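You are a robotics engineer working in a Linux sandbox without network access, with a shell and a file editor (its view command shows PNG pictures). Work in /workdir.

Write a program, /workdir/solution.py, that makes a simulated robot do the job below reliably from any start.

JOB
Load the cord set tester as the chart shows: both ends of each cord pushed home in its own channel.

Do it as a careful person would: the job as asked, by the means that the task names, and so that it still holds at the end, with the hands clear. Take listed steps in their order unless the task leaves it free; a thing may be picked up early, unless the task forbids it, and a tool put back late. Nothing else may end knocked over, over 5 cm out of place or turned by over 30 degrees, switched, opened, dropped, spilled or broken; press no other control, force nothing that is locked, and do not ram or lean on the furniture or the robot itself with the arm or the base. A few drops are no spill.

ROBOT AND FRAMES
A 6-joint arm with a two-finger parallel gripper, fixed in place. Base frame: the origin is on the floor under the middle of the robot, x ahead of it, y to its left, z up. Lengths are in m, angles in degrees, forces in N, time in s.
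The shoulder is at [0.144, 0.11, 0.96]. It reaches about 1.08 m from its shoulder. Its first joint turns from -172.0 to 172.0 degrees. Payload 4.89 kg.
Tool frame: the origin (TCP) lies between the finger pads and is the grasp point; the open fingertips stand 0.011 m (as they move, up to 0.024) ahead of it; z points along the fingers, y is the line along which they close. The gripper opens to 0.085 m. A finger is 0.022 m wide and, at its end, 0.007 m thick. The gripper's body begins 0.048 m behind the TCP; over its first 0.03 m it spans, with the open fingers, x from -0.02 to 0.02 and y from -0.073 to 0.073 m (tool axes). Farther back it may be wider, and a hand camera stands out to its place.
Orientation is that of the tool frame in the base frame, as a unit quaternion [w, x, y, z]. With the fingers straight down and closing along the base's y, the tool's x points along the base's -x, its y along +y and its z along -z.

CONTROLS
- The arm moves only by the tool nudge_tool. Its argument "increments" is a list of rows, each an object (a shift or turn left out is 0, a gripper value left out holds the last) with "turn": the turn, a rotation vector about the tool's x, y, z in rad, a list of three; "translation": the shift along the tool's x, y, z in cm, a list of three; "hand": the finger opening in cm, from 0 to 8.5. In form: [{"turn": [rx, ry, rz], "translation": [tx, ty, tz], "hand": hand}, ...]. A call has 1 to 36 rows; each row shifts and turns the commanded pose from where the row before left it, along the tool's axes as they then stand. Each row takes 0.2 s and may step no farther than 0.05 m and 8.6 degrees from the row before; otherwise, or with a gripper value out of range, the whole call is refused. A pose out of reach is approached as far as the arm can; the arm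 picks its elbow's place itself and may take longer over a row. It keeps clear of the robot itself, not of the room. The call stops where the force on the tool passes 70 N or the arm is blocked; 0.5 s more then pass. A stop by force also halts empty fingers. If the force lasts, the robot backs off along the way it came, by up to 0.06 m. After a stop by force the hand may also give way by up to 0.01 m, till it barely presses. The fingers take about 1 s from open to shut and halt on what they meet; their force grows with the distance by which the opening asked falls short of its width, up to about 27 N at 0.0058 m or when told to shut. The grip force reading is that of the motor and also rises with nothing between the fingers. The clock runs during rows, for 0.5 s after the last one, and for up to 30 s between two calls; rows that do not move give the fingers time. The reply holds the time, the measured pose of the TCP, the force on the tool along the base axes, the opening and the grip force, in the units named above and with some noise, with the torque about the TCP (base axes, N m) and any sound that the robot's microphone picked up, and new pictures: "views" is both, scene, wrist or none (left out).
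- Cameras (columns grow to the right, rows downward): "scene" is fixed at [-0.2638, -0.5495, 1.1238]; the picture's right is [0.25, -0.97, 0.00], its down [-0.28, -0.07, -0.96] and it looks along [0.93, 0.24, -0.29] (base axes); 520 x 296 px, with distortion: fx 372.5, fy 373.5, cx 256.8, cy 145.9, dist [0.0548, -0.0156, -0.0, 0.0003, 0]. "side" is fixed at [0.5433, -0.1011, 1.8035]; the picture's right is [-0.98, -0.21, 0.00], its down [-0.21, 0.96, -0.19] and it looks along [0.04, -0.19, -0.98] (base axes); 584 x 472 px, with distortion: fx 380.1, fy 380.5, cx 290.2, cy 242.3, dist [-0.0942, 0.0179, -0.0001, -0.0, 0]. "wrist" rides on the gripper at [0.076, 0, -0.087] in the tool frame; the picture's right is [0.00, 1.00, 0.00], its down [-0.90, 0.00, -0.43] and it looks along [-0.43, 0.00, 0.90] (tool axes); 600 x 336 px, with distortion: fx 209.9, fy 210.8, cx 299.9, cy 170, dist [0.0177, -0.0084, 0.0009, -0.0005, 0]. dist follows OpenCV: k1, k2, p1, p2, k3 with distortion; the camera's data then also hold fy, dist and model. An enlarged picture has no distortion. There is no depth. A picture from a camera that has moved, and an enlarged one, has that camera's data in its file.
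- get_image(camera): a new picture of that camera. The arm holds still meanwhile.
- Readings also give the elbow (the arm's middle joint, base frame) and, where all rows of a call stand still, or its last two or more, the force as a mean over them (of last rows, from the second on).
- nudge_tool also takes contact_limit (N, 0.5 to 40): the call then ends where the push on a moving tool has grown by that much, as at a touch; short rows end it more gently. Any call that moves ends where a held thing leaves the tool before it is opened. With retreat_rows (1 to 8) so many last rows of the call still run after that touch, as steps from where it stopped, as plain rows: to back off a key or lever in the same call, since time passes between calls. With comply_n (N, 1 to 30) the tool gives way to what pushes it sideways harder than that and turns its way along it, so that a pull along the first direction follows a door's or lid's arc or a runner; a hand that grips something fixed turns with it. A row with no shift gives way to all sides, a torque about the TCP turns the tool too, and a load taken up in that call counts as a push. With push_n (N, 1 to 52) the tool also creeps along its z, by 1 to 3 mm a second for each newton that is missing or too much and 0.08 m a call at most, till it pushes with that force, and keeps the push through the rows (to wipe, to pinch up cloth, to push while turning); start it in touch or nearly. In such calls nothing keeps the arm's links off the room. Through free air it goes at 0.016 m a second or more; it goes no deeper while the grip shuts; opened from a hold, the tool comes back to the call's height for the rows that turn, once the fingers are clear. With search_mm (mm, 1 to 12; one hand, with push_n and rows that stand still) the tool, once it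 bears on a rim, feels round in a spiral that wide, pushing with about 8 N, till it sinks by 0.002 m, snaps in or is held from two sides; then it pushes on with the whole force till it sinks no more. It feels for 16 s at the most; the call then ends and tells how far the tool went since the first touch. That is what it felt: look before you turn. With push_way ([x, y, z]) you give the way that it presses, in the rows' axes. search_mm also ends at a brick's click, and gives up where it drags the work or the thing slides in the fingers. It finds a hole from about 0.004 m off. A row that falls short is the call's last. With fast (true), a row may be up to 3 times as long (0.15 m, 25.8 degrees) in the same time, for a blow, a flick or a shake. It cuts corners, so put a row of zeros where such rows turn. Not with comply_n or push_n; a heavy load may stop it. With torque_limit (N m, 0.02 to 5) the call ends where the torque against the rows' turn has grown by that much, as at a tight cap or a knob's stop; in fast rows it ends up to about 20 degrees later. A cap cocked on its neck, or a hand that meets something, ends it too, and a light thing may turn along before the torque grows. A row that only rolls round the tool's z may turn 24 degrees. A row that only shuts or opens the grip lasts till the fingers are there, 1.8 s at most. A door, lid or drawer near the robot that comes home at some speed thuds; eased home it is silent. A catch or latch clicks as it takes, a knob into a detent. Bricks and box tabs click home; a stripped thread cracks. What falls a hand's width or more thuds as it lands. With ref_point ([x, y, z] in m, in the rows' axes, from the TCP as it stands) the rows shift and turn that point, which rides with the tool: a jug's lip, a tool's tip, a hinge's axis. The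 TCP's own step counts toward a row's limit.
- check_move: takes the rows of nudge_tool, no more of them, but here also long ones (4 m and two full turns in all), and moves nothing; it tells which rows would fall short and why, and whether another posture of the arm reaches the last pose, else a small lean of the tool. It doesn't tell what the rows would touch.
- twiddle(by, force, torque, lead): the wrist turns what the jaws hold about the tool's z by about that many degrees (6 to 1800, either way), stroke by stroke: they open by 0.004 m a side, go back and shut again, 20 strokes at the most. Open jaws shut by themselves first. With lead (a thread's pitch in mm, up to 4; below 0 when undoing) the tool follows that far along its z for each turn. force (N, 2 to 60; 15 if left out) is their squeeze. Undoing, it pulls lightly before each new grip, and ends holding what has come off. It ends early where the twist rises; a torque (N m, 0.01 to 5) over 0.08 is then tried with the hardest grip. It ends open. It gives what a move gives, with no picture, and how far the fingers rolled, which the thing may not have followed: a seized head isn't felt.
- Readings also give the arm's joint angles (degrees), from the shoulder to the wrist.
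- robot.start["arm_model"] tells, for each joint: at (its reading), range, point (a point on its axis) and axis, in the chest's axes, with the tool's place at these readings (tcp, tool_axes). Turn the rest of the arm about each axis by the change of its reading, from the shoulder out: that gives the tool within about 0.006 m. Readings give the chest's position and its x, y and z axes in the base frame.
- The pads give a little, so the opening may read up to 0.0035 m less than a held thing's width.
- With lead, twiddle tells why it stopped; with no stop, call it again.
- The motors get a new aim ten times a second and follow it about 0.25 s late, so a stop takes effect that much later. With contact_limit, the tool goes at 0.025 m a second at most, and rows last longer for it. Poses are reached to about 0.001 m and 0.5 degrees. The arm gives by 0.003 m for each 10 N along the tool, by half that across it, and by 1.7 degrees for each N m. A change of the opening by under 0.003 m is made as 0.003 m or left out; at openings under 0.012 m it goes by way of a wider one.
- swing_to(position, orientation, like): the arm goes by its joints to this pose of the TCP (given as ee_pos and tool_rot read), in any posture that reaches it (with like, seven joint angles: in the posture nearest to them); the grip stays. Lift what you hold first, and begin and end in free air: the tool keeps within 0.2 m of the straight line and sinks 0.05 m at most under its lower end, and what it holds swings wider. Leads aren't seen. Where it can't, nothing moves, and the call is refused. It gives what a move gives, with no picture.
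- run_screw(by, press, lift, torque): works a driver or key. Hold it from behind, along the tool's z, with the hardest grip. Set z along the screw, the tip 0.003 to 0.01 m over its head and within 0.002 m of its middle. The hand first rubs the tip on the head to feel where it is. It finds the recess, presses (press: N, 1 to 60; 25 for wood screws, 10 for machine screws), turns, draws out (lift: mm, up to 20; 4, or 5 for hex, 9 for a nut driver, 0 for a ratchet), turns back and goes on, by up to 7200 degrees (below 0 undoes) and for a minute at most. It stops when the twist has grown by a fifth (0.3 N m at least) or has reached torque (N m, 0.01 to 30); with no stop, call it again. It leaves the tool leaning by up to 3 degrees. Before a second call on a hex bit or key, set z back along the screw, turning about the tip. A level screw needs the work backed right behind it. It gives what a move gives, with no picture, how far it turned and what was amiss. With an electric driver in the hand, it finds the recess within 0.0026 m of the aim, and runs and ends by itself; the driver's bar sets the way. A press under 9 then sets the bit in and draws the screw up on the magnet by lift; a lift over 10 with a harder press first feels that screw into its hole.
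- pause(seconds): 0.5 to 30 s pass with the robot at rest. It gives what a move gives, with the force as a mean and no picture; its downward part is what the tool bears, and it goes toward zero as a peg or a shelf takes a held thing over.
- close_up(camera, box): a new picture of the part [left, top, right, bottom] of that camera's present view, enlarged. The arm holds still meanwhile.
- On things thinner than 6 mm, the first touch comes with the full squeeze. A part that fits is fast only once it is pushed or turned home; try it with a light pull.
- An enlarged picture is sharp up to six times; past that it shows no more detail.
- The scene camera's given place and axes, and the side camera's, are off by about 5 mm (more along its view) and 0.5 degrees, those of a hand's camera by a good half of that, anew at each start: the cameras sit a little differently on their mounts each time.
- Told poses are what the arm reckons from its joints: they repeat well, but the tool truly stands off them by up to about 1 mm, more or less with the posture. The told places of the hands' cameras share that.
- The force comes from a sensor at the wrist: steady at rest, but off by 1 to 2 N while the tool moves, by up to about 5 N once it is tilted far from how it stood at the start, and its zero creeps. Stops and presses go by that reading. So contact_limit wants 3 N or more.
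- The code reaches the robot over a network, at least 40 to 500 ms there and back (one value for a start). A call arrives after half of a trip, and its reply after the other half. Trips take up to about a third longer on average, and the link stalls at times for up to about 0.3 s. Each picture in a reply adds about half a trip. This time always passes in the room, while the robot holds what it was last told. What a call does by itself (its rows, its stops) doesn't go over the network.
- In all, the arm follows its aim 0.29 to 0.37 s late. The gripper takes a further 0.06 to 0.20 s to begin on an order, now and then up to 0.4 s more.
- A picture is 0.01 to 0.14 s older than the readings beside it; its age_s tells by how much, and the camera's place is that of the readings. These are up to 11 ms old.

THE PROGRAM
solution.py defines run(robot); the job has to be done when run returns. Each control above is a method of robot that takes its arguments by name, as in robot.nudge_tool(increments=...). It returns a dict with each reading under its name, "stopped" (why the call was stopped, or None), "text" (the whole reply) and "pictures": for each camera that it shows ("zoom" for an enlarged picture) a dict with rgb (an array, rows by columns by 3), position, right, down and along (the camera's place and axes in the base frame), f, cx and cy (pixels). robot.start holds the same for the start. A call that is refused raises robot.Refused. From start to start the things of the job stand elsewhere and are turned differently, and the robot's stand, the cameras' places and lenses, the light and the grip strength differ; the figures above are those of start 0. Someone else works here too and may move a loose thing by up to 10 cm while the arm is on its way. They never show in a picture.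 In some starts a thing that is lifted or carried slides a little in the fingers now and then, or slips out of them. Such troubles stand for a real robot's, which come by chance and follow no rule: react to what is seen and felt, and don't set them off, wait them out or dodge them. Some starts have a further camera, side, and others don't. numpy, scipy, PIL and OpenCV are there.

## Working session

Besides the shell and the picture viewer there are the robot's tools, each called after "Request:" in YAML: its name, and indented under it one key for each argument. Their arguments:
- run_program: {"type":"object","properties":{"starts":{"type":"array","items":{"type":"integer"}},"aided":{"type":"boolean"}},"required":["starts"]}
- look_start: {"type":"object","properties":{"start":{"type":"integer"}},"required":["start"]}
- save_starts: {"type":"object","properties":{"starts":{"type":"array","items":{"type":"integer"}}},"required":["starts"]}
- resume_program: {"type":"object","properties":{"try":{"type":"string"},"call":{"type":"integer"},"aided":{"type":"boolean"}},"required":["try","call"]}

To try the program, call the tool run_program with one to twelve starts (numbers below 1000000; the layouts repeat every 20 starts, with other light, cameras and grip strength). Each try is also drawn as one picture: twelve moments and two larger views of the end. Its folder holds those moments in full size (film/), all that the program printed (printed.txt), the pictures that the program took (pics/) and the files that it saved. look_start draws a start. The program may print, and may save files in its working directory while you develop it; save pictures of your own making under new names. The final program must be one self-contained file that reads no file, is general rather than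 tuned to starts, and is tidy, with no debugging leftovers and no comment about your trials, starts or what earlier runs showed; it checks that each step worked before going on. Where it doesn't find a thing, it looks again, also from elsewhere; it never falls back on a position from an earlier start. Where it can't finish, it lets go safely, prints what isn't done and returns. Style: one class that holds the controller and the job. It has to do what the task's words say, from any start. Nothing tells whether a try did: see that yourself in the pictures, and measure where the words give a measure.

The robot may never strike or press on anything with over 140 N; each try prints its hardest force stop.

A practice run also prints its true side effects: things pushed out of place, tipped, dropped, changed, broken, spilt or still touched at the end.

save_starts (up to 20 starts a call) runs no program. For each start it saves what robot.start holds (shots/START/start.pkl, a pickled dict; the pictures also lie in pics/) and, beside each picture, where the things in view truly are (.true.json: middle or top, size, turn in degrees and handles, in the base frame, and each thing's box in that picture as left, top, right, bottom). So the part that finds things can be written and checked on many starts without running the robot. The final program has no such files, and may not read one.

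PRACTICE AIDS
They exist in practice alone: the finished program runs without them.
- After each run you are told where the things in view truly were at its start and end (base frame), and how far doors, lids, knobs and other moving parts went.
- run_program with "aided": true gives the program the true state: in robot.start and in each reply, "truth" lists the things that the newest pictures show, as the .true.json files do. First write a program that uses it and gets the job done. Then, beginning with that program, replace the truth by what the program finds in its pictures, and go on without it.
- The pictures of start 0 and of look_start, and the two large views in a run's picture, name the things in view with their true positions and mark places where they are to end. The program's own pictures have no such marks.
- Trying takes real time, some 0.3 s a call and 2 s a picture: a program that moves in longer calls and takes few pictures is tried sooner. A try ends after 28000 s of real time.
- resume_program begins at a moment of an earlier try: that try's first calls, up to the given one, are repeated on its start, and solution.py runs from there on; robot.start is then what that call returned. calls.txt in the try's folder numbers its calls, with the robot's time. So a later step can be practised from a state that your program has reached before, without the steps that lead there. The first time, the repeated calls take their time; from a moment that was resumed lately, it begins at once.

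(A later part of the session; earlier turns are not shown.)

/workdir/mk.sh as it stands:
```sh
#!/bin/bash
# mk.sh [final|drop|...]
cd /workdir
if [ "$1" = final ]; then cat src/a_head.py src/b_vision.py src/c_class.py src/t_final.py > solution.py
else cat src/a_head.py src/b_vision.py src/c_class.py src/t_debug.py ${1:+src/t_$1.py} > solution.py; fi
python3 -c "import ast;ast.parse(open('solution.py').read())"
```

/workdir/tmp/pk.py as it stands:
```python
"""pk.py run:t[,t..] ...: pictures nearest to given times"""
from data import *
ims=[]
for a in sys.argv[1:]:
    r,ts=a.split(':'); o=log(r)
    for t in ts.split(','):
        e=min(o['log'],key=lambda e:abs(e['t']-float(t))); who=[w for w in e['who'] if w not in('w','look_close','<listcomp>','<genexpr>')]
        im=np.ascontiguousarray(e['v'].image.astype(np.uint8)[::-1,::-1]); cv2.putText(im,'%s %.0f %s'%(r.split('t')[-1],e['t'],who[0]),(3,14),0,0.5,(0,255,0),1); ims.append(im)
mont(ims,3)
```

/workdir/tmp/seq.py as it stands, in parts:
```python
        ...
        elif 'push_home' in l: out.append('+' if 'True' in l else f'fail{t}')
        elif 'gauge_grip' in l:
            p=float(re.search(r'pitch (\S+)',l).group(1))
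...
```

Request:
resume_program:
  try: "020_start109"
  call: 210

```text
start 109: the program ran to its end; ended at 905 s after 258 calls; force stops 0; side effects: none; picture: runs/022_start109/film.png
truly, at the start (base frame, m): white cord middle [0.369, -0.348, 0.745]; white plug middle [0.457, -0.415, 0.749], turned -134.0 degrees; white connector middle [0.411, -0.454, 0.748], turned -144.0 degrees; orange cord middle [0.276, -0.453, 0.744]; orange plug middle [0.357, -0.532, 0.749], turned -148.0 degrees; orange connector middle [0.305, -0.562, 0.748], turned -156.0 degrees; black cord middle [0.544, -0.106, 0.744]; black plug middle [0.637, -0.171, 0.749], turned -132.0 degrees; black connector middle [0.59, -0.209, 0.748], turned -140.0 degrees; red cord middle [0.159, -0.547, 0.744]; red plug middle [0.255, -0.605, 0.749], turned -128.0 degrees; red connector middle [0.211, -0.646, 0.748], turned -136.0 degrees; yellow cord middle [0.424, -0.272, 0.746]; yellow plug middle [0.54, -0.303, 0.749], turned -122.0 degrees; yellow connector middle [0.499, -0.346, 0.748], turned -125.0 degrees
truly, at the end (base frame, m): white cord middle [0.609, -0.234, 0.762]; white plug middle [0.7, -0.293, 0.78], turned -135.0 degrees; white connector middle [0.66, -0.332, 0.78], turned -135.0 degrees; orange cord middle [0.514, -0.328, 0.761]; orange plug middle [0.612, -0.381, 0.78], turned -135.0 degrees; orange connector middle [0.572, -0.42, 0.78], turned -135.0 degrees; black cord middle [0.434, -0.41, 0.77]; black plug middle [0.523, -0.47, 0.78], turned -135.0 degrees; black connector middle [0.483, -0.509, 0.78], turned -135.0 degrees; red cord middle [0.345, -0.498, 0.76]; red plug middle [0.435, -0.558, 0.78], turned -135.0 degrees; red connector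 middle [0.395, -0.597, 0.78], turned -135.0 degrees; yellow cord middle [0.246, -0.597, 0.761]; yellow plug middle [0.346, -0.646, 0.78], turned -135.0 degrees; yellow connector middle [0.306, -0.686, 0.78], turned -135.0 degrees
All cords are plugged in.
```

```bash
cd /workdir; python3 tmp/seq.py 021; python3 tmp/seq.py 022
```

```text
021_start109 | 390:y0.25 noloop | 409:y0.25 noloop | 464:STRETCH-y | 474:w-0.25 + + | 565:y0.25 nolane599 unplug607 | 616:o-0.12 + + | 713:y0.25 nolane750 unplug759 | 768:y0.25 + +
022_start109 | 485:w-0.25 + + | 576:o-0.12 + + | 670:y0.25 miss719 miss729 unplug736 | 745:y0.25 nolane777 unplug785 | 794:y0.25 + +
```

```bash
cd /workdir/tmp; python3 pk.py 021_start109:562,599,750 022_start109:667,708,777 019_start32:293,331,518 019_start51:298,334,347 019_start109:81,130,145; grep -A12 "^t670 next" ../runs/022_start109/log.txt | cut -c1-150;  grep -B6 -A10 "^t639" ../runs/019_start39/log.txt | cut -c1-150
```

```text
t670 next_move  -> ['yellow', 0.25] 
t683 take_loop  -> 1.5708 open 4.3
t707 carry ['yellow', 0.25] -> True 
t710 find_in_lane ['yellow'] -> plug [253.8 -93.9   9. ] 14° s0.90 
     t717 stop: in row 11: the force on the tool changed by as much  heard: None F [0.1 1.3 1.8] open 0.038 y -77.6
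t719 take_end ['plug', array([253.8, -93.9,   9. ])] -> False open 38.0
t721 find_in_lane ['yellow'] -> plug [254.1 -93.8   9. ] 14° s0.91 
     t727 stop: in row 11: the force on the tool changed by as much  heard: None F [0.6 2.5 1.8] open 0.0383 y -77.6
t729 take_end ['plug', array([254.1, -93.8,   9. ])] -> False open 38.3
       end_shift seat_gap None
       end_shift seat_gap None
t732 inspect ['yellow', 'plug'] -> inf 
       end_shift seat_gap None
```

View /workdir/tmp/show.png

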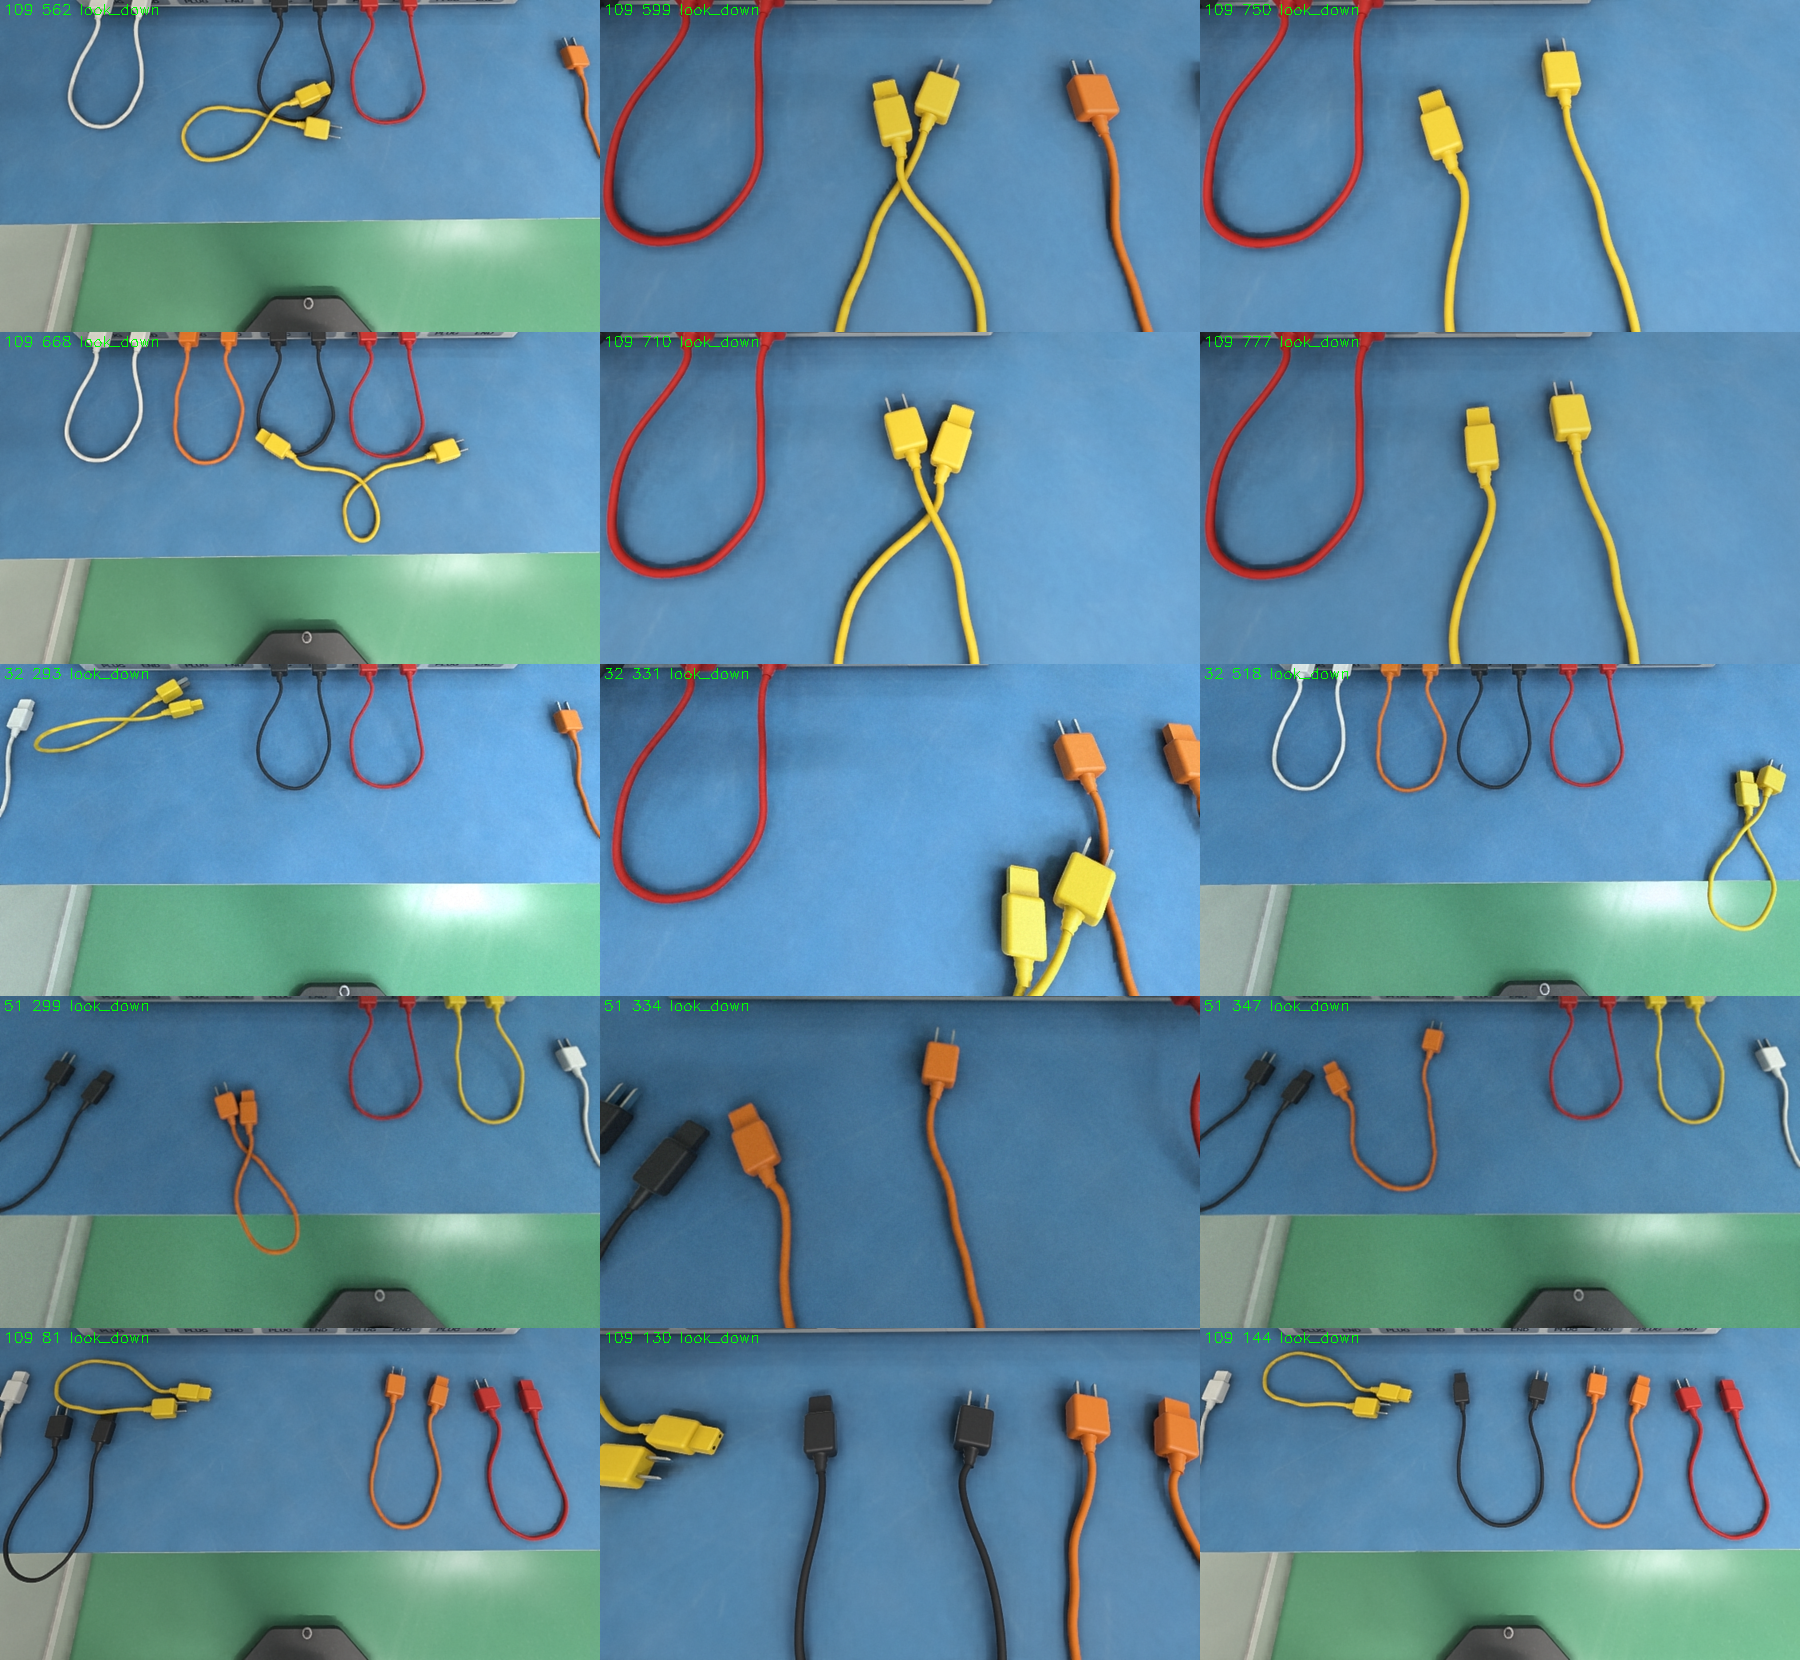

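```bash
cd /workdir; grep -A8 "^t591 next" runs/019_start39/log.txt | cut -c1-150; grep LOST tmp/seq.py; ./mk.sh
```

```text
t591 next_move  -> ['orange', -0.125] 
t603 take_loop  -> -1.5708 open 4.0
t624 carry ['orange', -0.125] -> True 
t628 find_in_lane ['orange'] -> plug [-163.9  -90.7    9. ] 2° s0.91 
t636 take_end ['plug', array([-163.9,  -90.7,    9. ])] -> True open 24.0
t636 gauge_grip ['plug [-163.9  -90.7    9. ] 2° s0.91'] -> True pitch -0.5 grip [-1.3  0.8 18.3]
     t639 stop: in row 7: the held thing left the tool; the commande heard: None F [ 0.4  0.  -0.6] open 0.0 y -29.2
t642 put_back ['orange', 'plug'] -> None 
t644 find_in_lane ['orange'] -> plug [-151.4  -51.8    9. ] -2° s0.91 
        elif 'left the tool' in l: out.append(f'LOST{t}')
```

Request:
run_program:
  starts: [202,209,211,212,213,215,216,217,218,219,229,231]

```text
start 202: the program ran to its end; ended at 635 s after 325 calls; force stops 0; side effects: none; picture: runs/023_start202/film.png
truly, at the start (base frame, m): white cord middle [0.644, -0.323, 0.744]; white plug middle [0.726, -0.4, 0.749], turned -142.0 degrees; white connector middle [0.675, -0.431, 0.748], turned -150.0 degrees; orange cord middle [0.536, -0.426, 0.744]; orange plug middle [0.64, -0.47, 0.749], turned -127.0 degrees; orange connector middle [0.602, -0.517, 0.748], turned -135.0 degrees; black cord middle [0.714, -0.08, 0.742]; black plug middle [0.813, -0.135, 0.749], turned -126.0 degrees; black connector middle [0.77, -0.177, 0.748], turned -134.0 degrees; red cord middle [0.409, -0.548, 0.744]; red plug middle [0.515, -0.585, 0.749], turned -116.0 degrees; red connector middle [0.48, -0.634, 0.748], turned -124.0 degrees; yellow cord middle [0.711, -0.213, 0.744]; yellow plug middle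 [0.813, -0.263, 0.749], turned -132.0 degrees; yellow connector middle [0.773, -0.308, 0.748], turned -140.0 degrees
truly, at the end (base frame, m): white cord middle [0.856, -0.198, 0.761]; white plug middle [0.948, -0.257, 0.78], turned -135.0 degrees; white connector middle [0.908, -0.296, 0.78], turned -135.0 degrees; orange cord middle [0.761, -0.293, 0.761]; orange plug middle [0.859, -0.346, 0.78], turned -135.0 degrees; orange connector middle [0.819, -0.385, 0.78], turned -135.0 degrees; black cord middle [0.68, -0.375, 0.761]; black plug middle [0.771, -0.434, 0.78], turned -135.0 degrees; black connector middle [0.731, -0.473, 0.78], turned -135.0 degrees; red cord middle [0.593, -0.462, 0.764]; red plug middle [0.682, -0.522, 0.78], turned -135.0 degrees; red connector middle [0.642, -0.562, 0.78], turned -135.0 degrees; yellow cord middle [0.494, -0.56, 0.761]; yellow plug middle [0.594, -0.611, 0.78], turned -135.0 degrees; yellow connector middle [0.554, -0.65, 0.78], turned -135.0 degrees; loading chart middle [0.929, -0.729, 0.873], turned -136.0 degrees
All cords are plugged in.

start 209: the program ran to its end; ended at 600 s after 307 calls; force stops 0; side effects: none; picture: runs/023_start209/film.png
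truly, at the start (base frame, m): white cord middle [0.369, -0.348, 0.745]; white plug middle [0.457, -0.415, 0.749], turned -134.0 degrees; white connector middle [0.411, -0.454, 0.748], turned -144.0 degrees; orange cord middle [0.276, -0.453, 0.744]; orange plug middle [0.357, -0.532, 0.749], turned -148.0 degrees; orange connector middle [0.305, -0.562, 0.748], turned -156.0 degrees; black cord middle [0.544, -0.106, 0.744]; black plug middle [0.637, -0.171, 0.749], turned -132.0 degrees; black connector middle [0.59, -0.209, 0.748], turned -140.0 degrees; red cord middle [0.159, -0.547, 0.744]; red plug middle [0.255, -0.605, 0.749], turned -128.0 degrees; red connector middle [0.211, -0.646, 0.748], turned -136.0 degrees; yellow cord middle [0.425, -0.272, 0.746]; yellow plug middle [0.54, -0.303, 0.749], turned -122.0 degrees; yellow connector middle [0.499, -0.346, 0.748], turned -125.0 degrees
truly, at the end (base frame, m): white cord middle [0.609, -0.234, 0.761]; white plug middle [0.7, -0.293, 0.78], turned -135.0 degrees; white connector middle [0.66, -0.332, 0.78], turned -135.0 degrees; orange cord middle [0.514, -0.328, 0.761]; orange plug middle [0.612, -0.381, 0.78], turned -135.0 degrees; orange connector middle [0.572, -0.42, 0.78], turned -135.0 degrees; black cord middle [0.433, -0.41, 0.761]; black plug middle [0.523, -0.469, 0.78], turned -135.0 degrees; black connector middle [0.483, -0.509, 0.78], turned -135.0 degrees; red cord middle [0.345, -0.498, 0.76]; red plug middle [0.435, -0.558, 0.78], turned -135.0 degrees; red connector middle [0.395, -0.597, 0.78], turned -135.0 degrees; yellow cord middle [0.246, -0.597, 0.761]; yellow plug middle [0.347, -0.646, 0.78], turned -135.0 degrees; yellow connector middle [0.307, -0.686, 0.78], turned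 -135.0 degrees
All cords are plugged in.

start 211: the program ran to its end; ended at 801 s after 469 calls; force stops 0; side effects: none; picture: runs/023_start211/film.png
truly, at the start (base frame, m): white cord middle [0.472, -0.227, 0.744]; white plug middle [0.584, -0.255, 0.749], turned -112.0 degrees; white connector middle [0.548, -0.307, 0.749], turned -121.0 degrees; orange cord middle [0.444, -0.281, 0.745]; orange plug middle [0.527, -0.356, 0.749], turned -146.0 degrees; orange connector middle [0.48, -0.391, 0.748], turned -155.0 degrees; black cord middle [0.74, 0.051, 0.744]; black plug middle [0.804, -0.042, 0.749], turned -153.0 degrees; black connector middle [0.747, -0.062, 0.748], turned -161.0 degrees; red cord middle [0.313, -0.37, 0.744]; red plug middle [0.386, -0.456, 0.749], turned -146.0 degrees; red connector middle [0.331, -0.481, 0.748], turned -154.0 degrees; yellow cord middle [0.571, -0.101, 0.744]; yellow plug middle [0.678, -0.136, 0.749], turned -125.0 degrees; yellow connector middle [0.645, -0.186, 0.748], turned -133.0 degrees
truly, at the end (base frame, m): white cord middle [0.75, -0.094, 0.761]; white plug middle [0.841, -0.151, 0.78], turned -135.0 degrees; white connector middle [0.802, -0.19, 0.78], turned -135.0 degrees; orange cord middle [0.657, -0.185, 0.761]; orange plug middle [0.753, -0.24, 0.78], turned -135.0 degrees; orange connector middle [0.713, -0.279, 0.78], turned -135.0 degrees; black cord middle [0.575, -0.268, 0.76]; black plug middle [0.665, -0.328, 0.78], turned -135.0 degrees; black connector middle [0.625, -0.367, 0.78], turned -135.0 degrees; red cord middle [0.487, -0.356, 0.76]; red plug middle [0.576, -0.416, 0.78], turned -135.0 degrees; red connector middle [0.536, -0.456, 0.78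], turned -135.0 degrees; yellow cord middle [0.388, -0.454, 0.761]; yellow plug middle [0.488, -0.505, 0.78], turned -135.0 degrees; yellow connector middle [0.448, -0.544, 0.78], turned -135.0 degrees
Interrupted: row 1 steps farther than a row can; nothing moved
All cords are plugged in.

start 212: the program ran to its end; ended at 582 s after 309 calls; force stops 0; side effects: none; picture: runs/023_start212/film.png
truly, at the start (base frame, m): white cord middle [0.424, -0.406, 0.744]; white plug middle [0.535, -0.388, 0.749], turned -89.0 degrees; white connector middle [0.528, -0.447, 0.748], turned -97.0 degrees; orange cord middle [0.386, -0.462, 0.746]; orange plug middle [0.494, -0.497, 0.749], turned -123.0 degrees; orange connector middle [0.461, -0.547, 0.748], turned -130.0 degrees; black cord middle [0.681, -0.159, 0.744]; black plug middle [0.784, -0.205, 0.749], turned -122.0 degrees; black connector middle [0.746, -0.251, 0.749], turned -129.0 degrees; red cord middle [0.32, -0.528, 0.744]; red plug middle [0.424, -0.576, 0.749], turned -121.0 degrees; red connector middle [0.376, -0.627, 0.748], turned -135.0 degrees; yellow cord middle [0.651, -0.201, 0.745]; yellow plug middle [0.703, -0.303, 0.749], turned -169.0 degrees; yellow connector middle [0.644, -0.313, 0.748], turned -176.0 degrees
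truly, at the end (base frame, m): white cord middle [0.715, -0.199, 0.761]; white plug middle [0.806, -0.257, 0.78], turned -135.0 degrees; white connector middle [0.766, -0.296, 0.78], turned -135.0 degrees; orange cord middle [0.62, -0.293, 0.761]; orange plug middle [0.718, -0.346, 0.78], turned -135.0 degrees; orange connector middle [0.678, -0.385, 0.78], turned -135.0 degrees; black cord middle [0.539, -0.375, 0.761]; black plug middle [0.629, -0.434, 0.78], turned -135.0 degrees; black connector middle [0.589, -0.473, 0.78], turned -135.0 degrees; red cord middle [0.451, -0.462, 0.764]; red plug middle [0.541, -0.522, 0.78], turned -135.0 degrees; red connector middle [0.501, -0.562, 0.78], turned -135.0 degrees; yellow cord middle [0.352, -0.561, 0.761]; yellow plug middle [0.453, -0.611, 0.78], turned -135.0 degrees; yellow connector middle [0.413, -0.65, 0.78], turned -135.0 degrees; loading chart middle [0.796, -0.691, 0.873], turned -138.0 degrees
All cords are plugged in.

start 213: the program ran to its end; ended at 570 s after 308 calls; force stops 0; side effects: none; picture: runs/023_start213/film.png
truly, at the start (base frame, m): white cord middle [0.415, -0.432, 0.744]; white plug middle [0.524, -0.461, 0.749], turned -113.0 degrees; white connector middle [0.493, -0.512, 0.748], turned -121.0 degrees; orange cord middle [0.29, -0.496, 0.745]; orange plug middle [0.397, -0.527, 0.749], turned -119.0 degrees; orange connector middle [0.369, -0.58, 0.748], turned -133.0 degrees; black cord middle [0.558, -0.175, 0.745]; black plug middle [0.666, -0.21, 0.749], turned -112.0 degrees; black connector middle [0.632, -0.26, 0.748], turned -126.0 degrees; red cord middle [0.239, -0.511, 0.745]; red plug middle [0.296, -0.61, 0.749], turned -153.0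 degrees; red connector middle [0.237, -0.621, 0.748], turned -166.0 degrees; yellow cord middle [0.542, -0.255, 0.744]; yellow plug middle [0.623, -0.333, 0.749], turned -151.0 degrees; yellow connector middle [0.571, -0.365, 0.748], turned -157.0 degrees
truly, at the end (base frame, m): white cord middle [0.644, -0.269, 0.76]; white plug middle [0.735, -0.328, 0.78], turned -135.0 degrees; white connector middle [0.695, -0.367, 0.78], turned -135.0 degrees; orange cord middle [0.549, -0.364, 0.761]; orange plug middle [0.647, -0.416, 0.78], turned -135.0 degrees; orange connector middle [0.607, -0.456, 0.78], turned -135.0 degrees; black cord middle [0.468, -0.446, 0.761]; black plug middle [0.559, -0.505, 0.78], turned -135.0 degrees; black connector middle [0.519, -0.544, 0.78], turned -135.0 degrees; red cord middle [0.381, -0.533, 0.76]; red plug middle [0.47, -0.593, 0.78], turned -135.0 degrees; red connector middle [0.43, -0.633, 0.78], turned -135.0 degrees; yellow cord middle [0.282, -0.631, 0.761]; yellow plug middle [0.382, -0.682, 0.78], turned -135.0 degrees; yellow connector middle [0.342, -0.721, 0.78], turned -135.0 degrees; loading chart middle [0.731, -0.728, 0.873], turned -139.0 degrees
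All cords are plugged in.

start 215: the program ran to its end; ended at 638 s after 327 calls; force stops 0; side effects: none; picture: runs/023_start215/film.png
truly, at the start (base frame, m): white cord middle [0.573, -0.329, 0.744]; white plug middle [0.682, -0.358, 0.749], turned -113.0 degrees; white connector middle [0.651, -0.41, 0.748], turned -121.0 degrees; orange cord middle [0.496, -0.414, 0.744]; orange plug middle [0.605, -0.444, 0.749], turned -119.0 degrees; orange connector middle [0.574, -0.496, 0.748], turned -127.0 degrees; black cord middle [0.709, -0.036, 0.743]; black plug middle [0.801, -0.102, 0.749], turned -133.0 degrees; black connector middle [0.753, -0.139, 0.748], turned -141.0 degrees; red cord middle [0.383, -0.522, 0.744]; red plug middle [0.483, -0.573, 0.749], turned -123.0 degrees; red connector middle [0.442, -0.617, 0.748], turned -131.0 degrees; yellow cord middle [0.691, -0.161, 0.744]; yellow plug middle [0.777, -0.234, 0.749], turned -147.0 degrees; yellow connector middle [0.727, -0.268, 0.748], turned -155.0 degrees
truly, at the end (base frame, m): white cord middle [0.821, -0.163, 0.761]; white plug middle [0.912, -0.222, 0.78], turned -135.0 degrees; white connector middle [0.872, -0.261, 0.78], turned -135.0 degrees; orange cord middle [0.726, -0.257, 0.761]; orange plug middle [0.824, -0.31, 0.78], turned -135.0 degrees; orange connector middle [0.784, -0.349, 0.78], turned -135.0 degrees; black cord middle [0.645, -0.339, 0.761]; black plug middle [0.735, -0.399, 0.78], turned -135.0 degrees; black connector middle [0.696, -0.438, 0.78], turned -135.0 degrees; red cord middle [0.558, -0.427, 0.76]; red plug middle [0.647, -0.487, 0.78], turned -135.0 degrees; red connector middle [0.607, -0.526, 0.78], turned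 -135.0 degrees; yellow cord middle [0.459, -0.525, 0.761]; yellow plug middle [0.559, -0.575, 0.78], turned -135.0 degrees; yellow connector middle [0.519, -0.615, 0.78], turned -135.0 degrees; loading chart middle [0.906, -0.615, 0.873], turned -139.0 degrees
All cords are plugged in.

start 216: the program ran to its end; ended at 614 s after 336 calls; force stops 0; side effects: none; picture: runs/023_start216/film.png
truly, at the start (base frame, m): white cord middle [0.445, -0.311, 0.744]; white plug middle [0.529, -0.386, 0.749], turned -140.0 degrees; white connector middle [0.478, -0.418, 0.748], turned -148.0 degrees; orange cord middle [0.328, -0.393, 0.744]; orange plug middle [0.43, -0.442, 0.749], turned -130.0 degrees; orange connector middle [0.39, -0.487, 0.748], turned -138.0 degrees; black cord middle [0.672, -0.06, 0.744]; black plug middle [0.722, -0.16, 0.749], turned -161.0 degrees; black connector middle [0.663, -0.172, 0.748], turned -169.0 degrees; red cord middle [0.224, -0.529, 0.744]; red plug middle [0.337, -0.532, 0.749], turned -98.0 degrees; red connector middle [0.319, -0.589, 0.748], turned -106.0 degrees; yellow cord middle [0.547, -0.23, 0.744]; yellow plug middle [0.658, -0.252, 0.749], turned -117.0 degrees; yellow connector middle [0.631, -0.305, 0.748], turned -125.0 degrees
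truly, at the end (base frame, m): white cord middle [0.679, -0.163, 0.761]; white plug middle [0.771, -0.222, 0.78], turned -135.0 degrees; white connector middle [0.731, -0.261, 0.78], turned -135.0 degrees; orange cord middle [0.584, -0.258, 0.761]; orange plug middle [0.682, -0.31, 0.78], turned -135.0 degrees; orange connector middle [0.642, -0.35, 0.78], turned -135.0 degrees; black cord middle [0.503, -0.34, 0.76]; black plug middle [0.594, -0.399, 0.78], turned -135.0 degrees; black connector middle [0.554, -0.438, 0.78], turned -135.0 degrees; red cord middle [0.416, -0.427, 0.76]; red plug middle [0.506, -0.487, 0.78], turned -135.0 degrees; red connector middle [0.466, -0.527, 0.78], turned -135.0 degrees; yellow cord middle [0.317, -0.525, 0.761]; yellow plug middle [0.417, -0.576, 0.78], turned -135.0 degrees; yellow connector middle [0.377, -0.615, 0.78], turned -135.0 degrees; loading chart middle [0.711, -0.667, 0.873], turned -130.0 degrees
All cords are plugged in.

start 217: the program ran to its end; ended at 560 s after 307 calls; force stops 0; side effects: none; picture: runs/023_start217/film.png
truly, at the start (base frame, m): white cord middle [0.428, -0.369, 0.744]; white plug middle [0.518, -0.434, 0.749], turned -132.0 degrees; white connector middle [0.473, -0.473, 0.748], turned -144.0 degrees; orange cord middle [0.383, -0.46, 0.744]; orange plug middle [0.449, -0.551, 0.749], turned -159.0 degrees; orange connector middle [0.393, -0.572, 0.748], turned -166.0 degrees; black cord middle [0.612, -0.21, 0.744]; black plug middle [0.707, -0.27, 0.749], turned -129.0 degrees; black connector middle [0.663, -0.311, 0.748], turned -137.0 degrees; red cord middle [0.151, -0.668, 0.744]; red plug middle [0.263, -0.674, 0.749], turned -99.0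 degrees; red connector middle [0.244, -0.731, 0.748], turned -107.0 degrees; yellow cord middle [0.552, -0.29, 0.744]; yellow plug middle [0.643, -0.357, 0.749], turned -143.0 degrees; yellow connector middle [0.595, -0.394, 0.748], turned -151.0 degrees
truly, at the end (base frame, m): white cord middle [0.644, -0.269, 0.76]; white plug middle [0.735, -0.328, 0.78], turned -135.0 degrees; white connector middle [0.695, -0.367, 0.78], turned -135.0 degrees; orange cord middle [0.549, -0.364, 0.761]; orange plug middle [0.647, -0.416, 0.78], turned -135.0 degrees; orange connector middle [0.607, -0.456, 0.78], turned -135.0 degrees; black cord middle [0.469, -0.445, 0.76]; black plug middle [0.559, -0.505, 0.78], turned -135.0 degrees; black connector middle [0.519, -0.544, 0.78], turned -135.0 degrees; red cord middle [0.381, -0.533, 0.761]; red plug middle [0.47, -0.593, 0.78], turned -135.0 degrees; red connector middle [0.43, -0.633, 0.78], turned -135.0 degrees; yellow cord middle [0.282, -0.631, 0.761]; yellow plug middle [0.382, -0.682, 0.78], turned -135.0 degrees; yellow connector middle [0.342, -0.721, 0.78], turned -135.0 degrees; loading chart middle [0.699, -0.804, 0.873], turned -138.0 degrees
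All cords are plugged in.

start 218: the program ran to its end; ended at 596 s after 325 calls; force stops 0; side effects: none; picture: runs/023_start218/film.png
truly, at the start (base frame, m): white cord middle [0.625, -0.276, 0.744]; white plug middle [0.684, -0.372, 0.749], turned -157.0 degrees; white connector middle [0.626, -0.388, 0.748], turned -165.0 degrees; orange cord middle [0.464, -0.381, 0.744]; orange plug middle [0.565, -0.433, 0.749], turned -131.0 degrees; orange connector middle [0.524, -0.477, 0.748], turned -139.0 degrees; black cord middle [0.751, -0.098, 0.744]; black plug middle [0.858, -0.134, 0.749], turned -115.0 degrees; black connector middle [0.825, -0.183, 0.748], turned -123.0 degrees; red cord middle [0.324, -0.494, 0.744]; red plug middle [0.437, -0.504, 0.749], turned -102.0 degrees; red connector middle [0.415, -0.561, 0.748], turned -109.0 degrees; yellow cord middle [0.679, -0.171, 0.744]; yellow plug middle [0.764, -0.245, 0.749], turned -148.0 degrees; yellow connector middle [0.714, -0.278, 0.748], turned -156.0 degrees
truly, at the end (base frame, m): white cord middle [0.821, -0.163, 0.761]; white plug middle [0.912, -0.222, 0.78], turned -135.0 degrees; white connector middle [0.872, -0.261, 0.78], turned -135.0 degrees; orange cord middle [0.726, -0.258, 0.761]; orange plug middle [0.824, -0.31, 0.78], turned -135.0 degrees; orange connector middle [0.784, -0.35, 0.78], turned -135.0 degrees; black cord middle [0.645, -0.339, 0.761]; black plug middle [0.735, -0.399, 0.78], turned -135.0 degrees; black connector middle [0.696, -0.438, 0.78], turned -135.0 degrees; red cord middle [0.558, -0.427, 0.761]; red plug middle [0.647, -0.487, 0.78], turned -135.0 degrees; red connector middle [0.607, -0.526, 0.78], turned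 -135.0 degrees; yellow cord middle [0.459, -0.525, 0.761]; yellow plug middle [0.559, -0.575, 0.78], turned -135.0 degrees; yellow connector middle [0.519, -0.615, 0.78], turned -135.0 degrees; loading chart middle [0.906, -0.619, 0.873], turned -133.0 degrees
All cords are plugged in.

start 219: the program ran to its end; ended at 1011 s after 480 calls; force stops 2, the hardest at 103 N; side effects: black cordset is still touched; picture: runs/023_start219/film.png
truly, at the start (base frame, m): white cord middle [0.432, -0.357, 0.744]; white plug middle [0.541, -0.387, 0.749], turned -114.0 degrees; white connector middle [0.509, -0.438, 0.748], turned -122.0 degrees; orange cord middle [0.373, -0.462, 0.744]; orange plug middle [0.474, -0.514, 0.749], turned -132.0 degrees; orange connector middle [0.433, -0.558, 0.748], turned -140.0 degrees; black cord middle [0.607, -0.202, 0.745]; black plug middle [0.721, -0.19, 0.749], turned -91.0 degrees; black connector middle [0.707, -0.249, 0.748], turned -99.0 degrees; red cord middle [0.208, -0.562, 0.744]; red plug middle [0.312, -0.608, 0.749], turned -120.0 degrees; red connector middle [0.273, -0.654, 0.748], turned -128.0 degrees; yellow cord middle [0.575, -0.24, 0.745]; yellow plug middle [0.653, -0.322, 0.749], turned -152.0 degrees; yellow connector middle [0.599, -0.35, 0.748], turned -160.0 degrees
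truly, at the end (base frame, m): white cord middle [0.679, -0.234, 0.761]; white plug middle [0.771, -0.293, 0.78], turned -135.0 degrees; white connector middle [0.731, -0.332, 0.78], turned -135.0 degrees; orange cord middle [0.584, -0.329, 0.761]; orange plug middle [0.682, -0.381, 0.78], turned -135.0 degrees; orange connector middle [0.642, -0.42, 0.78], turned -135.0 degrees; black cord middle [0.59, -0.412, 0.836]; black plug middle [0.594, -0.466, 0.783], turned -141.0 degrees; black connector middle [0.554, -0.505, 0.781], turned -142.0 degrees; red cord middle [0.416, -0.498, 0.761]; red plug middle [0.506, -0.558, 0.78], turned -135.0 degrees; red connector middle [0.465, -0.597, 0.78], turned -135.0 degrees; yellow cord middle [0.317, -0.595, 0.761]; yellow plug middle [0.417, -0.646, 0.78], turned -135.0 degrees; yellow connector middle [0.377, -0.686, 0.78], turned -135.0 degrees; loading chart middle [0.792, -0.675, 0.873], turned -140.0 degrees
Interrupted: no loose cord is to be seen on the table
Interrupted: no loose cord is to be seen on the table
Interrupted: the arm was stopped on its way: stopped in row 5: the force on the tool passed its limit at 103 N (the readings are from after the stop); the commanded pose is now the measured one
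All cords are plugged in.

start 229: the program ran to its end; ended at 540 s after 307 calls; force stops 0; side effects: none; picture: runs/023_start229/film.png
truly, at the start (base frame, m): white cord middle [0.369, -0.348, 0.745]; white plug middle [0.457, -0.415, 0.749], turned -134.0 degrees; white connector middle [0.411, -0.454, 0.748], turned -144.0 degrees; orange cord middle [0.276, -0.453, 0.744]; orange plug middle [0.357, -0.532, 0.749], turned -148.0 degrees; orange connector middle [0.305, -0.562, 0.748], turned -156.0 degrees; black cord middle [0.544, -0.106, 0.744]; black plug middle [0.637, -0.171, 0.749], turned -132.0 degrees; black connector middle [0.59, -0.209, 0.748], turned -140.0 degrees; red cord middle [0.159, -0.547, 0.744]; red plug middle [0.255, -0.605, 0.749], turned -128.0 degrees; red connector middle [0.211, -0.646, 0.748], turned -136.0 degrees; yellow cord middle [0.425, -0.272, 0.746]; yellow plug middle [0.54, -0.303, 0.749], turned -122.0 degrees; yellow connector middle [0.499, -0.346, 0.748], turned -125.0 degrees
truly, at the end (base frame, m): white cord middle [0.609, -0.233, 0.761]; white plug middle [0.7, -0.293, 0.78], turned -135.0 degrees; white connector middle [0.66, -0.332, 0.78], turned -135.0 degrees; orange cord middle [0.514, -0.328, 0.761]; orange plug middle [0.612, -0.381, 0.78], turned -135.0 degrees; orange connector middle [0.572, -0.42, 0.78], turned -135.0 degrees; black cord middle [0.437, -0.412, 0.775]; black plug middle [0.523, -0.469, 0.78], turned -135.0 degrees; black connector middle [0.483, -0.509, 0.78], turned -135.0 degrees; red cord middle [0.346, -0.498, 0.76]; red plug middle [0.435, -0.558, 0.78], turned -135.0 degrees; red connector middle [0.395, -0.597, 0.78], turned -135.0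 degrees; yellow cord middle [0.246, -0.598, 0.761]; yellow plug middle [0.347, -0.646, 0.78], turned -135.0 degrees; yellow connector middle [0.307, -0.686, 0.78], turned -135.0 degrees
All cords are plugged in.

start 231: the program ran to its end; ended at 632 s after 319 calls; force stops 0; side effects: none; picture: runs/023_start231/film.png
truly, at the start (base frame, m): white cord middle [0.472, -0.227, 0.744]; white plug middle [0.584, -0.255, 0.749], turned -112.0 degrees; white connector middle [0.548, -0.307, 0.749], turned -121.0 degrees; orange cord middle [0.444, -0.281, 0.745]; orange plug middle [0.527, -0.356, 0.749], turned -146.0 degrees; orange connector middle [0.48, -0.391, 0.748], turned -155.0 degrees; black cord middle [0.74, 0.051, 0.744]; black plug middle [0.804, -0.042, 0.749], turned -153.0 degrees; black connector middle [0.747, -0.062, 0.748], turned -161.0 degrees; red cord middle [0.313, -0.37, 0.744]; red plug middle [0.386, -0.456, 0.749], turned -146.0 degrees; red connector middle [0.331, -0.481, 0.748], turned -154.0 degrees; yellow cord middle [0.571, -0.101, 0.744]; yellow plug middle [0.678, -0.136, 0.749], turned -125.0 degrees; yellow connector middle [0.645, -0.186, 0.748], turned -133.0 degrees
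truly, at the end (base frame, m): white cord middle [0.75, -0.092, 0.761]; white plug middle [0.841, -0.151, 0.78], turned -135.0 degrees; white connector middle [0.802, -0.19, 0.78], turned -135.0 degrees; orange cord middle [0.655, -0.186, 0.761]; orange plug middle [0.753, -0.24, 0.78], turned -135.0 degrees; orange connector middle [0.713, -0.279, 0.78], turned -135.0 degrees; black cord middle [0.575, -0.268, 0.761]; black plug middle [0.665, -0.328, 0.78], turned -135.0 degrees; black connector middle [0.625, -0.367, 0.78], turned -135.0 degrees; red cord middle [0.487, -0.356, 0.76]; red plug middle [0.576, -0.416, 0.78], turned -135.0 degrees; red connector middle [0.537, -0.456, 0.78], turned -135.0 degrees; yellow cord middle [0.388, -0.454, 0.761]; yellow plug middle [0.488, -0.505, 0.78], turned -135.0 degrees; yellow connector middle [0.448, -0.544, 0.78], turned -135.0 degrees
All cords are plugged in.
```

```bash
cd /workdir; python3 tmp/seq.py 023
```

```text
023_start202 | 38:o0.428 | 80:r0.125 + + | 171:y0.25 + + | 263:o-0.12 LOST297 | 310:o-0.12 + + | 396:w0.403 | 437:b0.0 + + | 527:w-0.25 + +
023_start209 | 39:b-0.49 | 82:y0.424 | 128:w-0.25 + + | 219:o-0.12 + + | 309:b0.0 + + | 405:r0.125 + + | 494:y0.25 + +Traceback (most recent call last):
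  File "/workdir/tmp/seq.py", line 16, in <module>
    p=float(re.search(r'pitch (\S+)',l).group(1))
ValueError: could not convert string to float: '%.1f'
```

```bash
cd /workdir; sed -i "s/elif 'gauge_grip' in l/elif l.startswith('t') and 'gauge_grip' in l/" tmp/seq.py; sed -n 10,18p tmp/seq.py; grep -n -B14 -A26 "Traceback" runs/023_start211/log.txt | grep -v '\^\^\|~~' | cut -c1-170 | head -60
```

```text
        elif 'stretch_out [' in l: out.append(f'| {t}:STRETCH-'+re.search(r"\['(\w)",l).group(1))
        elif 'take_loop' in l and '-> None' in l: out.append('noloop')
        elif 'find_in_lane' in l and '-> None' in l: out.append(f'nolane{t}')
        elif 'take_end' in l and '-> False' in l: out.append(f'miss{t}')
        elif 'push_home' in l: out.append('+' if 'True' in l else f'fail{t}')
        elif l.startswith('t') and 'gauge_grip' in l:
            p=float(re.search(r'pitch (\S+)',l).group(1))
            if 'False' in l: out.append(f'nofit{t}')
            elif abs(p)>2: out.append(f'p{p:.0f}')
63-       end_shift seat_gap None
64-       end_shift seat_gap None
65-t325 inspect ['orange', 'connector'] -> inf 
66-t325 unplug ['orange'] -> None 
67-t333 survey  -> [['orange', 'black', 'red'], ['orange', 'black', 'red']] 
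68-t333 next_move  -> ['orange', -0.125] 
69-t339 take_loop  -> None open 24.4
70-t339 carry ['orange', -0.1] -> False 
71-t348 survey  -> [['orange', 'black', 'red'], ['orange', 'black', 'red']] 
72-t348 next_move  -> ['orange', -0.125] 
73-t355 take_loop  -> None open 24.4
74-t355 carry ['orange', -0.1] -> False 
75-t364 survey  -> [['orange', 'black', 'red'], ['orange', 'black', 'red']] 
76-     t386 stop:  heard: thud F [ 0.6 -0.2 -0.8] open 0.0445 y -151.0
77:Traceback (most recent call last):
78-  File "solution.py", line 1190, in work
79-    try: w()
81-  File "solution.py", line 1115, in work
82-    self.advance()
84-  File "solution.py", line 1086, in advance
85-    self.stretch_out(self.stretched, places[self.stretched])
87-  File "solution.py", line 1175, in w
88-    r=m(*a,**k); _p('t%.0f'%j.reply['t'],name,fmt(a[:2]) if name not in('next_move','survey','take_loop','shortfall') else '','->',fmt(r),'open %.1f'%(j.reply['opening
89-  File "solution.py", line 912, in stretch_out
90-    self.go(self.aim_pos - 0.04 * self.aim_axes[:, 2], step=0.015)
92-  File "solution.py", line 694, in go
93-    return self.follow(self.line((self.aim_pos, self.angles), target, step, eased), **options)
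95-  File "solution.py", line 670, in follow
96-    self.reply = self.robot.nudge_tool(increments=rows[first:first + 36], **options)
98-  File "solution.py", line 1157, in nudge_tool
99-    r=nt(**k)
```

```bash
cd /workdir; grep -E "^t|stop:|Error" runs/023_start219/log.txt | grep -v "gauge_grip\|take_end.*True\|heard: None F\|heard: snap" | cut -c1-150 | awk '{print}' | head -100
```

```text
t27 calibrate [] -> True 
t32 consult_chart [] -> ['white', 'orange', 'black', 'red', 'yellow'] 
t42 survey  -> [['white', 'orange', 'black', 'red', 'yellow'], ['white', 'orange', 'black', 'red', 'yellow']] 
t42 next_move  -> ['white', -0.4409] 
t59 take_loop  -> 1.5708 open 4.3
t79 carry ['white', -0.4409] -> True 
t88 survey  -> [['white', 'orange', 'black', 'red', 'yellow'], ['white', 'orange', 'black', 'red', 'yellow']] 
t88 next_move  -> ['black', 0.0] 
t106 take_loop  -> None open 24.5
t106 carry ['black', 0.0] -> False 
t115 survey  -> [['white', 'orange', 'black', 'red', 'yellow'], ['white', 'orange', 'black', 'red', 'yellow']] 
t115 next_move  -> ['black', 0.0] 
t133 take_loop  -> -1.5708 open 3.6
t151 carry ['black', 0.0] -> True 
t155 find_in_lane ['black'] -> plug [-17.6 -78.1   9. ] 2° s0.87 
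t175 push_home ['black', 'plug'] -> True 
t181 find_in_lane ['black'] -> connector [  76.5 -130.4    8. ] -14° s0.81 
t197 push_home ['black', 'connector'] -> False 
t206 put_back ['black', 'connector'] -> None 
t208 find_in_lane ['black'] -> connector [ 33.  -77.2   8. ] -14° s0.75 
t227 push_home ['black', 'connector'] -> False 
t236 put_back ['black', 'connector'] -> None 
t238 find_in_lane ['black'] -> None 
t240 inspect ['black', 'plug'] -> -0.0009 
     t250 stop:  heard: pop F [0.6 0.6 0.7] open 0.0241 y -59.8
t256 put_back ['black', 'plug'] -> None 
t260 inspect ['black', 'plug'] -> inf 
t264 inspect ['black', 'connector'] -> inf 
t264 unplug ['black'] -> None 
t274 survey  -> [['white', 'orange', 'black', 'red', 'yellow'], ['white', 'orange', 'black', 'red', 'yellow']] 
t274 next_move  -> ['orange', 0.4291] 
t290 take_loop  -> 1.5708 open 4.0
t308 carry ['orange', 0.4291] -> True 
t331 survey  -> [['white', 'black', 'red', 'yellow'], ['white', 'black', 'red', 'yellow']] 
t331 next_move  -> ['black', 0.0] 
t346 take_loop  -> 1.5708 open 4.3
t361 carry ['black', 0.025] -> True 
t365 find_in_lane ['black'] -> plug [-16.3 -97.1   9. ] 8° s0.87 
t385 push_home ['black', 'plug'] -> True 
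t392 find_in_lane ['black'] -> connector [ 73.4 -94.1   8. ] -22° s0.85 
t412 push_home ['black', 'connector'] -> True 
t442 survey  -> [['white', 'red', 'yellow'], ['white', 'red', 'yellow']] 
t442 next_move  -> ['red', 0.125] 
t460 take_loop  -> -1.5708 open 3.2
t476 carry ['red', 0.125] -> True 
t480 find_in_lane ['red'] -> plug [ 90.7 -95.7   9. ] 8° s0.89 
t501 push_home ['red', 'plug'] -> False 
t511 put_back ['red', 'plug'] -> None 
t512 find_in_lane ['red'] -> plug [ 96.2 -79.4   9. ] 0° s0.89 
t532 push_home ['red', 'plug'] -> True 
t538 find_in_lane ['red'] -> connector [172.5 -92.5   8. ] -22° s0.90 
t559 push_home ['red', 'connector'] -> True 
t588 survey  -> [['white', 'yellow'], ['white', 'yellow']] 
t588 next_move  -> ['yellow', 0.25] 
t602 take_loop  -> 1.5708 open 4.0
t622 carry ['yellow', 0.25] -> True 
t626 find_in_lane ['yellow'] -> plug [212.9 -90.5   9. ] -2° s0.87 
t646 push_home ['yellow', 'plug'] -> True 
t653 find_in_lane ['yellow'] -> connector [301.9 -90.2   8. ] -26° s0.78 
t673 push_home ['yellow', 'connector'] -> True 
t700 survey  -> [['white'], ['white']] 
t700 next_move  -> ['white', -0.25] 
t713 take_loop  -> 1.5708 open 3.6
t730 carry ['white', -0.25] -> True 
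t734 find_in_lane ['white'] -> plug [-290.1  -94.5    9. ] 8° s0.94 
t754 push_home ['white', 'plug'] -> True 
t760 find_in_lane ['white'] -> connector [-200.7  -90.7    8. ] -22° s0.93 
t781 push_home ['white', 'connector'] -> True 
t805 survey  -> [[], []] 
    raise RuntimeError("no loose cord is to be seen on the table")
RuntimeError: no loose cord is to be seen on the table
t830 survey  -> [[], []] 
    raise RuntimeError("no loose cord is to be seen on the table")
RuntimeError: no loose cord is to be seen on the table
t849 survey  -> [['orange'], ['orange']] 
t849 next_move  -> ['orange', -0.125] 
t862 take_loop  -> 1.5708 open 4.0
t884 carry ['orange', -0.125] -> True 
t888 find_in_lane ['orange'] -> None 
t893 inspect ['orange', 'plug'] -> inf 
t897 inspect ['orange', 'connector'] -> inf 
t897 unplug ['orange'] -> None 
t908 survey  -> [['orange'], ['orange']] 
t908 next_move  -> ['orange', -0.125] 
t921 take_loop  -> 1.5708 open 4.0
t944 carry ['orange', -0.1] -> True 
t948 find_in_lane ['orange'] -> plug [-134.6  -91.7    9. ] 0° s0.91 
t968 push_home ['orange', 'plug'] -> True 
t974 find_in_lane ['orange'] -> connector [-61.4 -90.1   8. ] -26° s0.91 
t994 push_home ['orange', 'connector'] -> True 
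    raise RuntimeError(f"the arm was stopped on its way: {self.reply['stopped']}")
RuntimeError: the arm was stopped on its way: stopped in row 5: the force on the tool passed its limit at 103 N (the readings are from after the stop)
```

```bash
cd /workdir/tmp; python3 pk.py 023_start219:85,98,124,271,283,318,325,331,785,842,846,849; tail -12 ../runs/023_start219/log.txt | cut -c1-200; grep -n "^t99[4-9]" -A8 ../runs/023_start219/log.txt | cut -c1-200 | head -20; ls ../runs/023_start219/film
```

```text
  File "solution.py", line 1026, in inspect
    self.travel_near(self.home(colour, kind) + [0, -back, 0.09], np.radians([0, lean, 0]), WIDE_OPEN)
    ~~~~~~~~~~~~~~~~^^^^^^^^^^^^^^^^^^^^^^^^^^^^^^^^^^^^^^^^^^^^^^^^^^^^^^^^^^^^^^^^^^^^^^^^^^^^^^^^^
  File "solution.py", line 719, in travel_near
    self.travel(pos, np.array(angles), hand)
    ~~~~~~~~~~~^^^^^^^^^^^^^^^^^^^^^^^^^^^^^
  File "solution.py", line 710, in travel
    raise RuntimeError(f"the arm was stopped on its way: {self.reply['stopped']}")
RuntimeError: the arm was stopped on its way: stopped in row 5: the force on the tool passed its limit at 103 N (the readings are from after the stop); the commanded pose is now the measured one

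     t1011 stop: in row 2: the force on the tool passed its limit at  heard: None F [ 21.6  -3.8 -21.1] open 0.0551 y -32.0
seated {'white': {'plug', 'connector'}, 'orange': {'plug', 'connector'}, 'black': {'plug', 'connector'}, 'red': {'plug', 'connector'}, 'yellow': {'plug', 'connector'}} table namespace(left=np.float64(
214:t994 push_home ['orange', 'connector'] -> True 
215-       end_shift seat_gap [0.3 1. ]
216-     t1002 stop: in row 5: the force on the tool passed its limit at  heard: None F [12.  -1.5 -9.1] open 0.0853 y -23.6
217-Traceback (most recent call last):
218-  File "solution.py", line 1190, in work
219-    try: w()
220-         ~^^
221-  File "solution.py", line 1112, in work
222-    self.inspect(colour, kind)
00_0s.png
01_39s.png
02_89s.png
03_124s.png
04_177s.png
05_245s.png
06_340s.png
07_477s.png
08_660s.png
09_773s.png
10_908s.png
11_1011s.png
```

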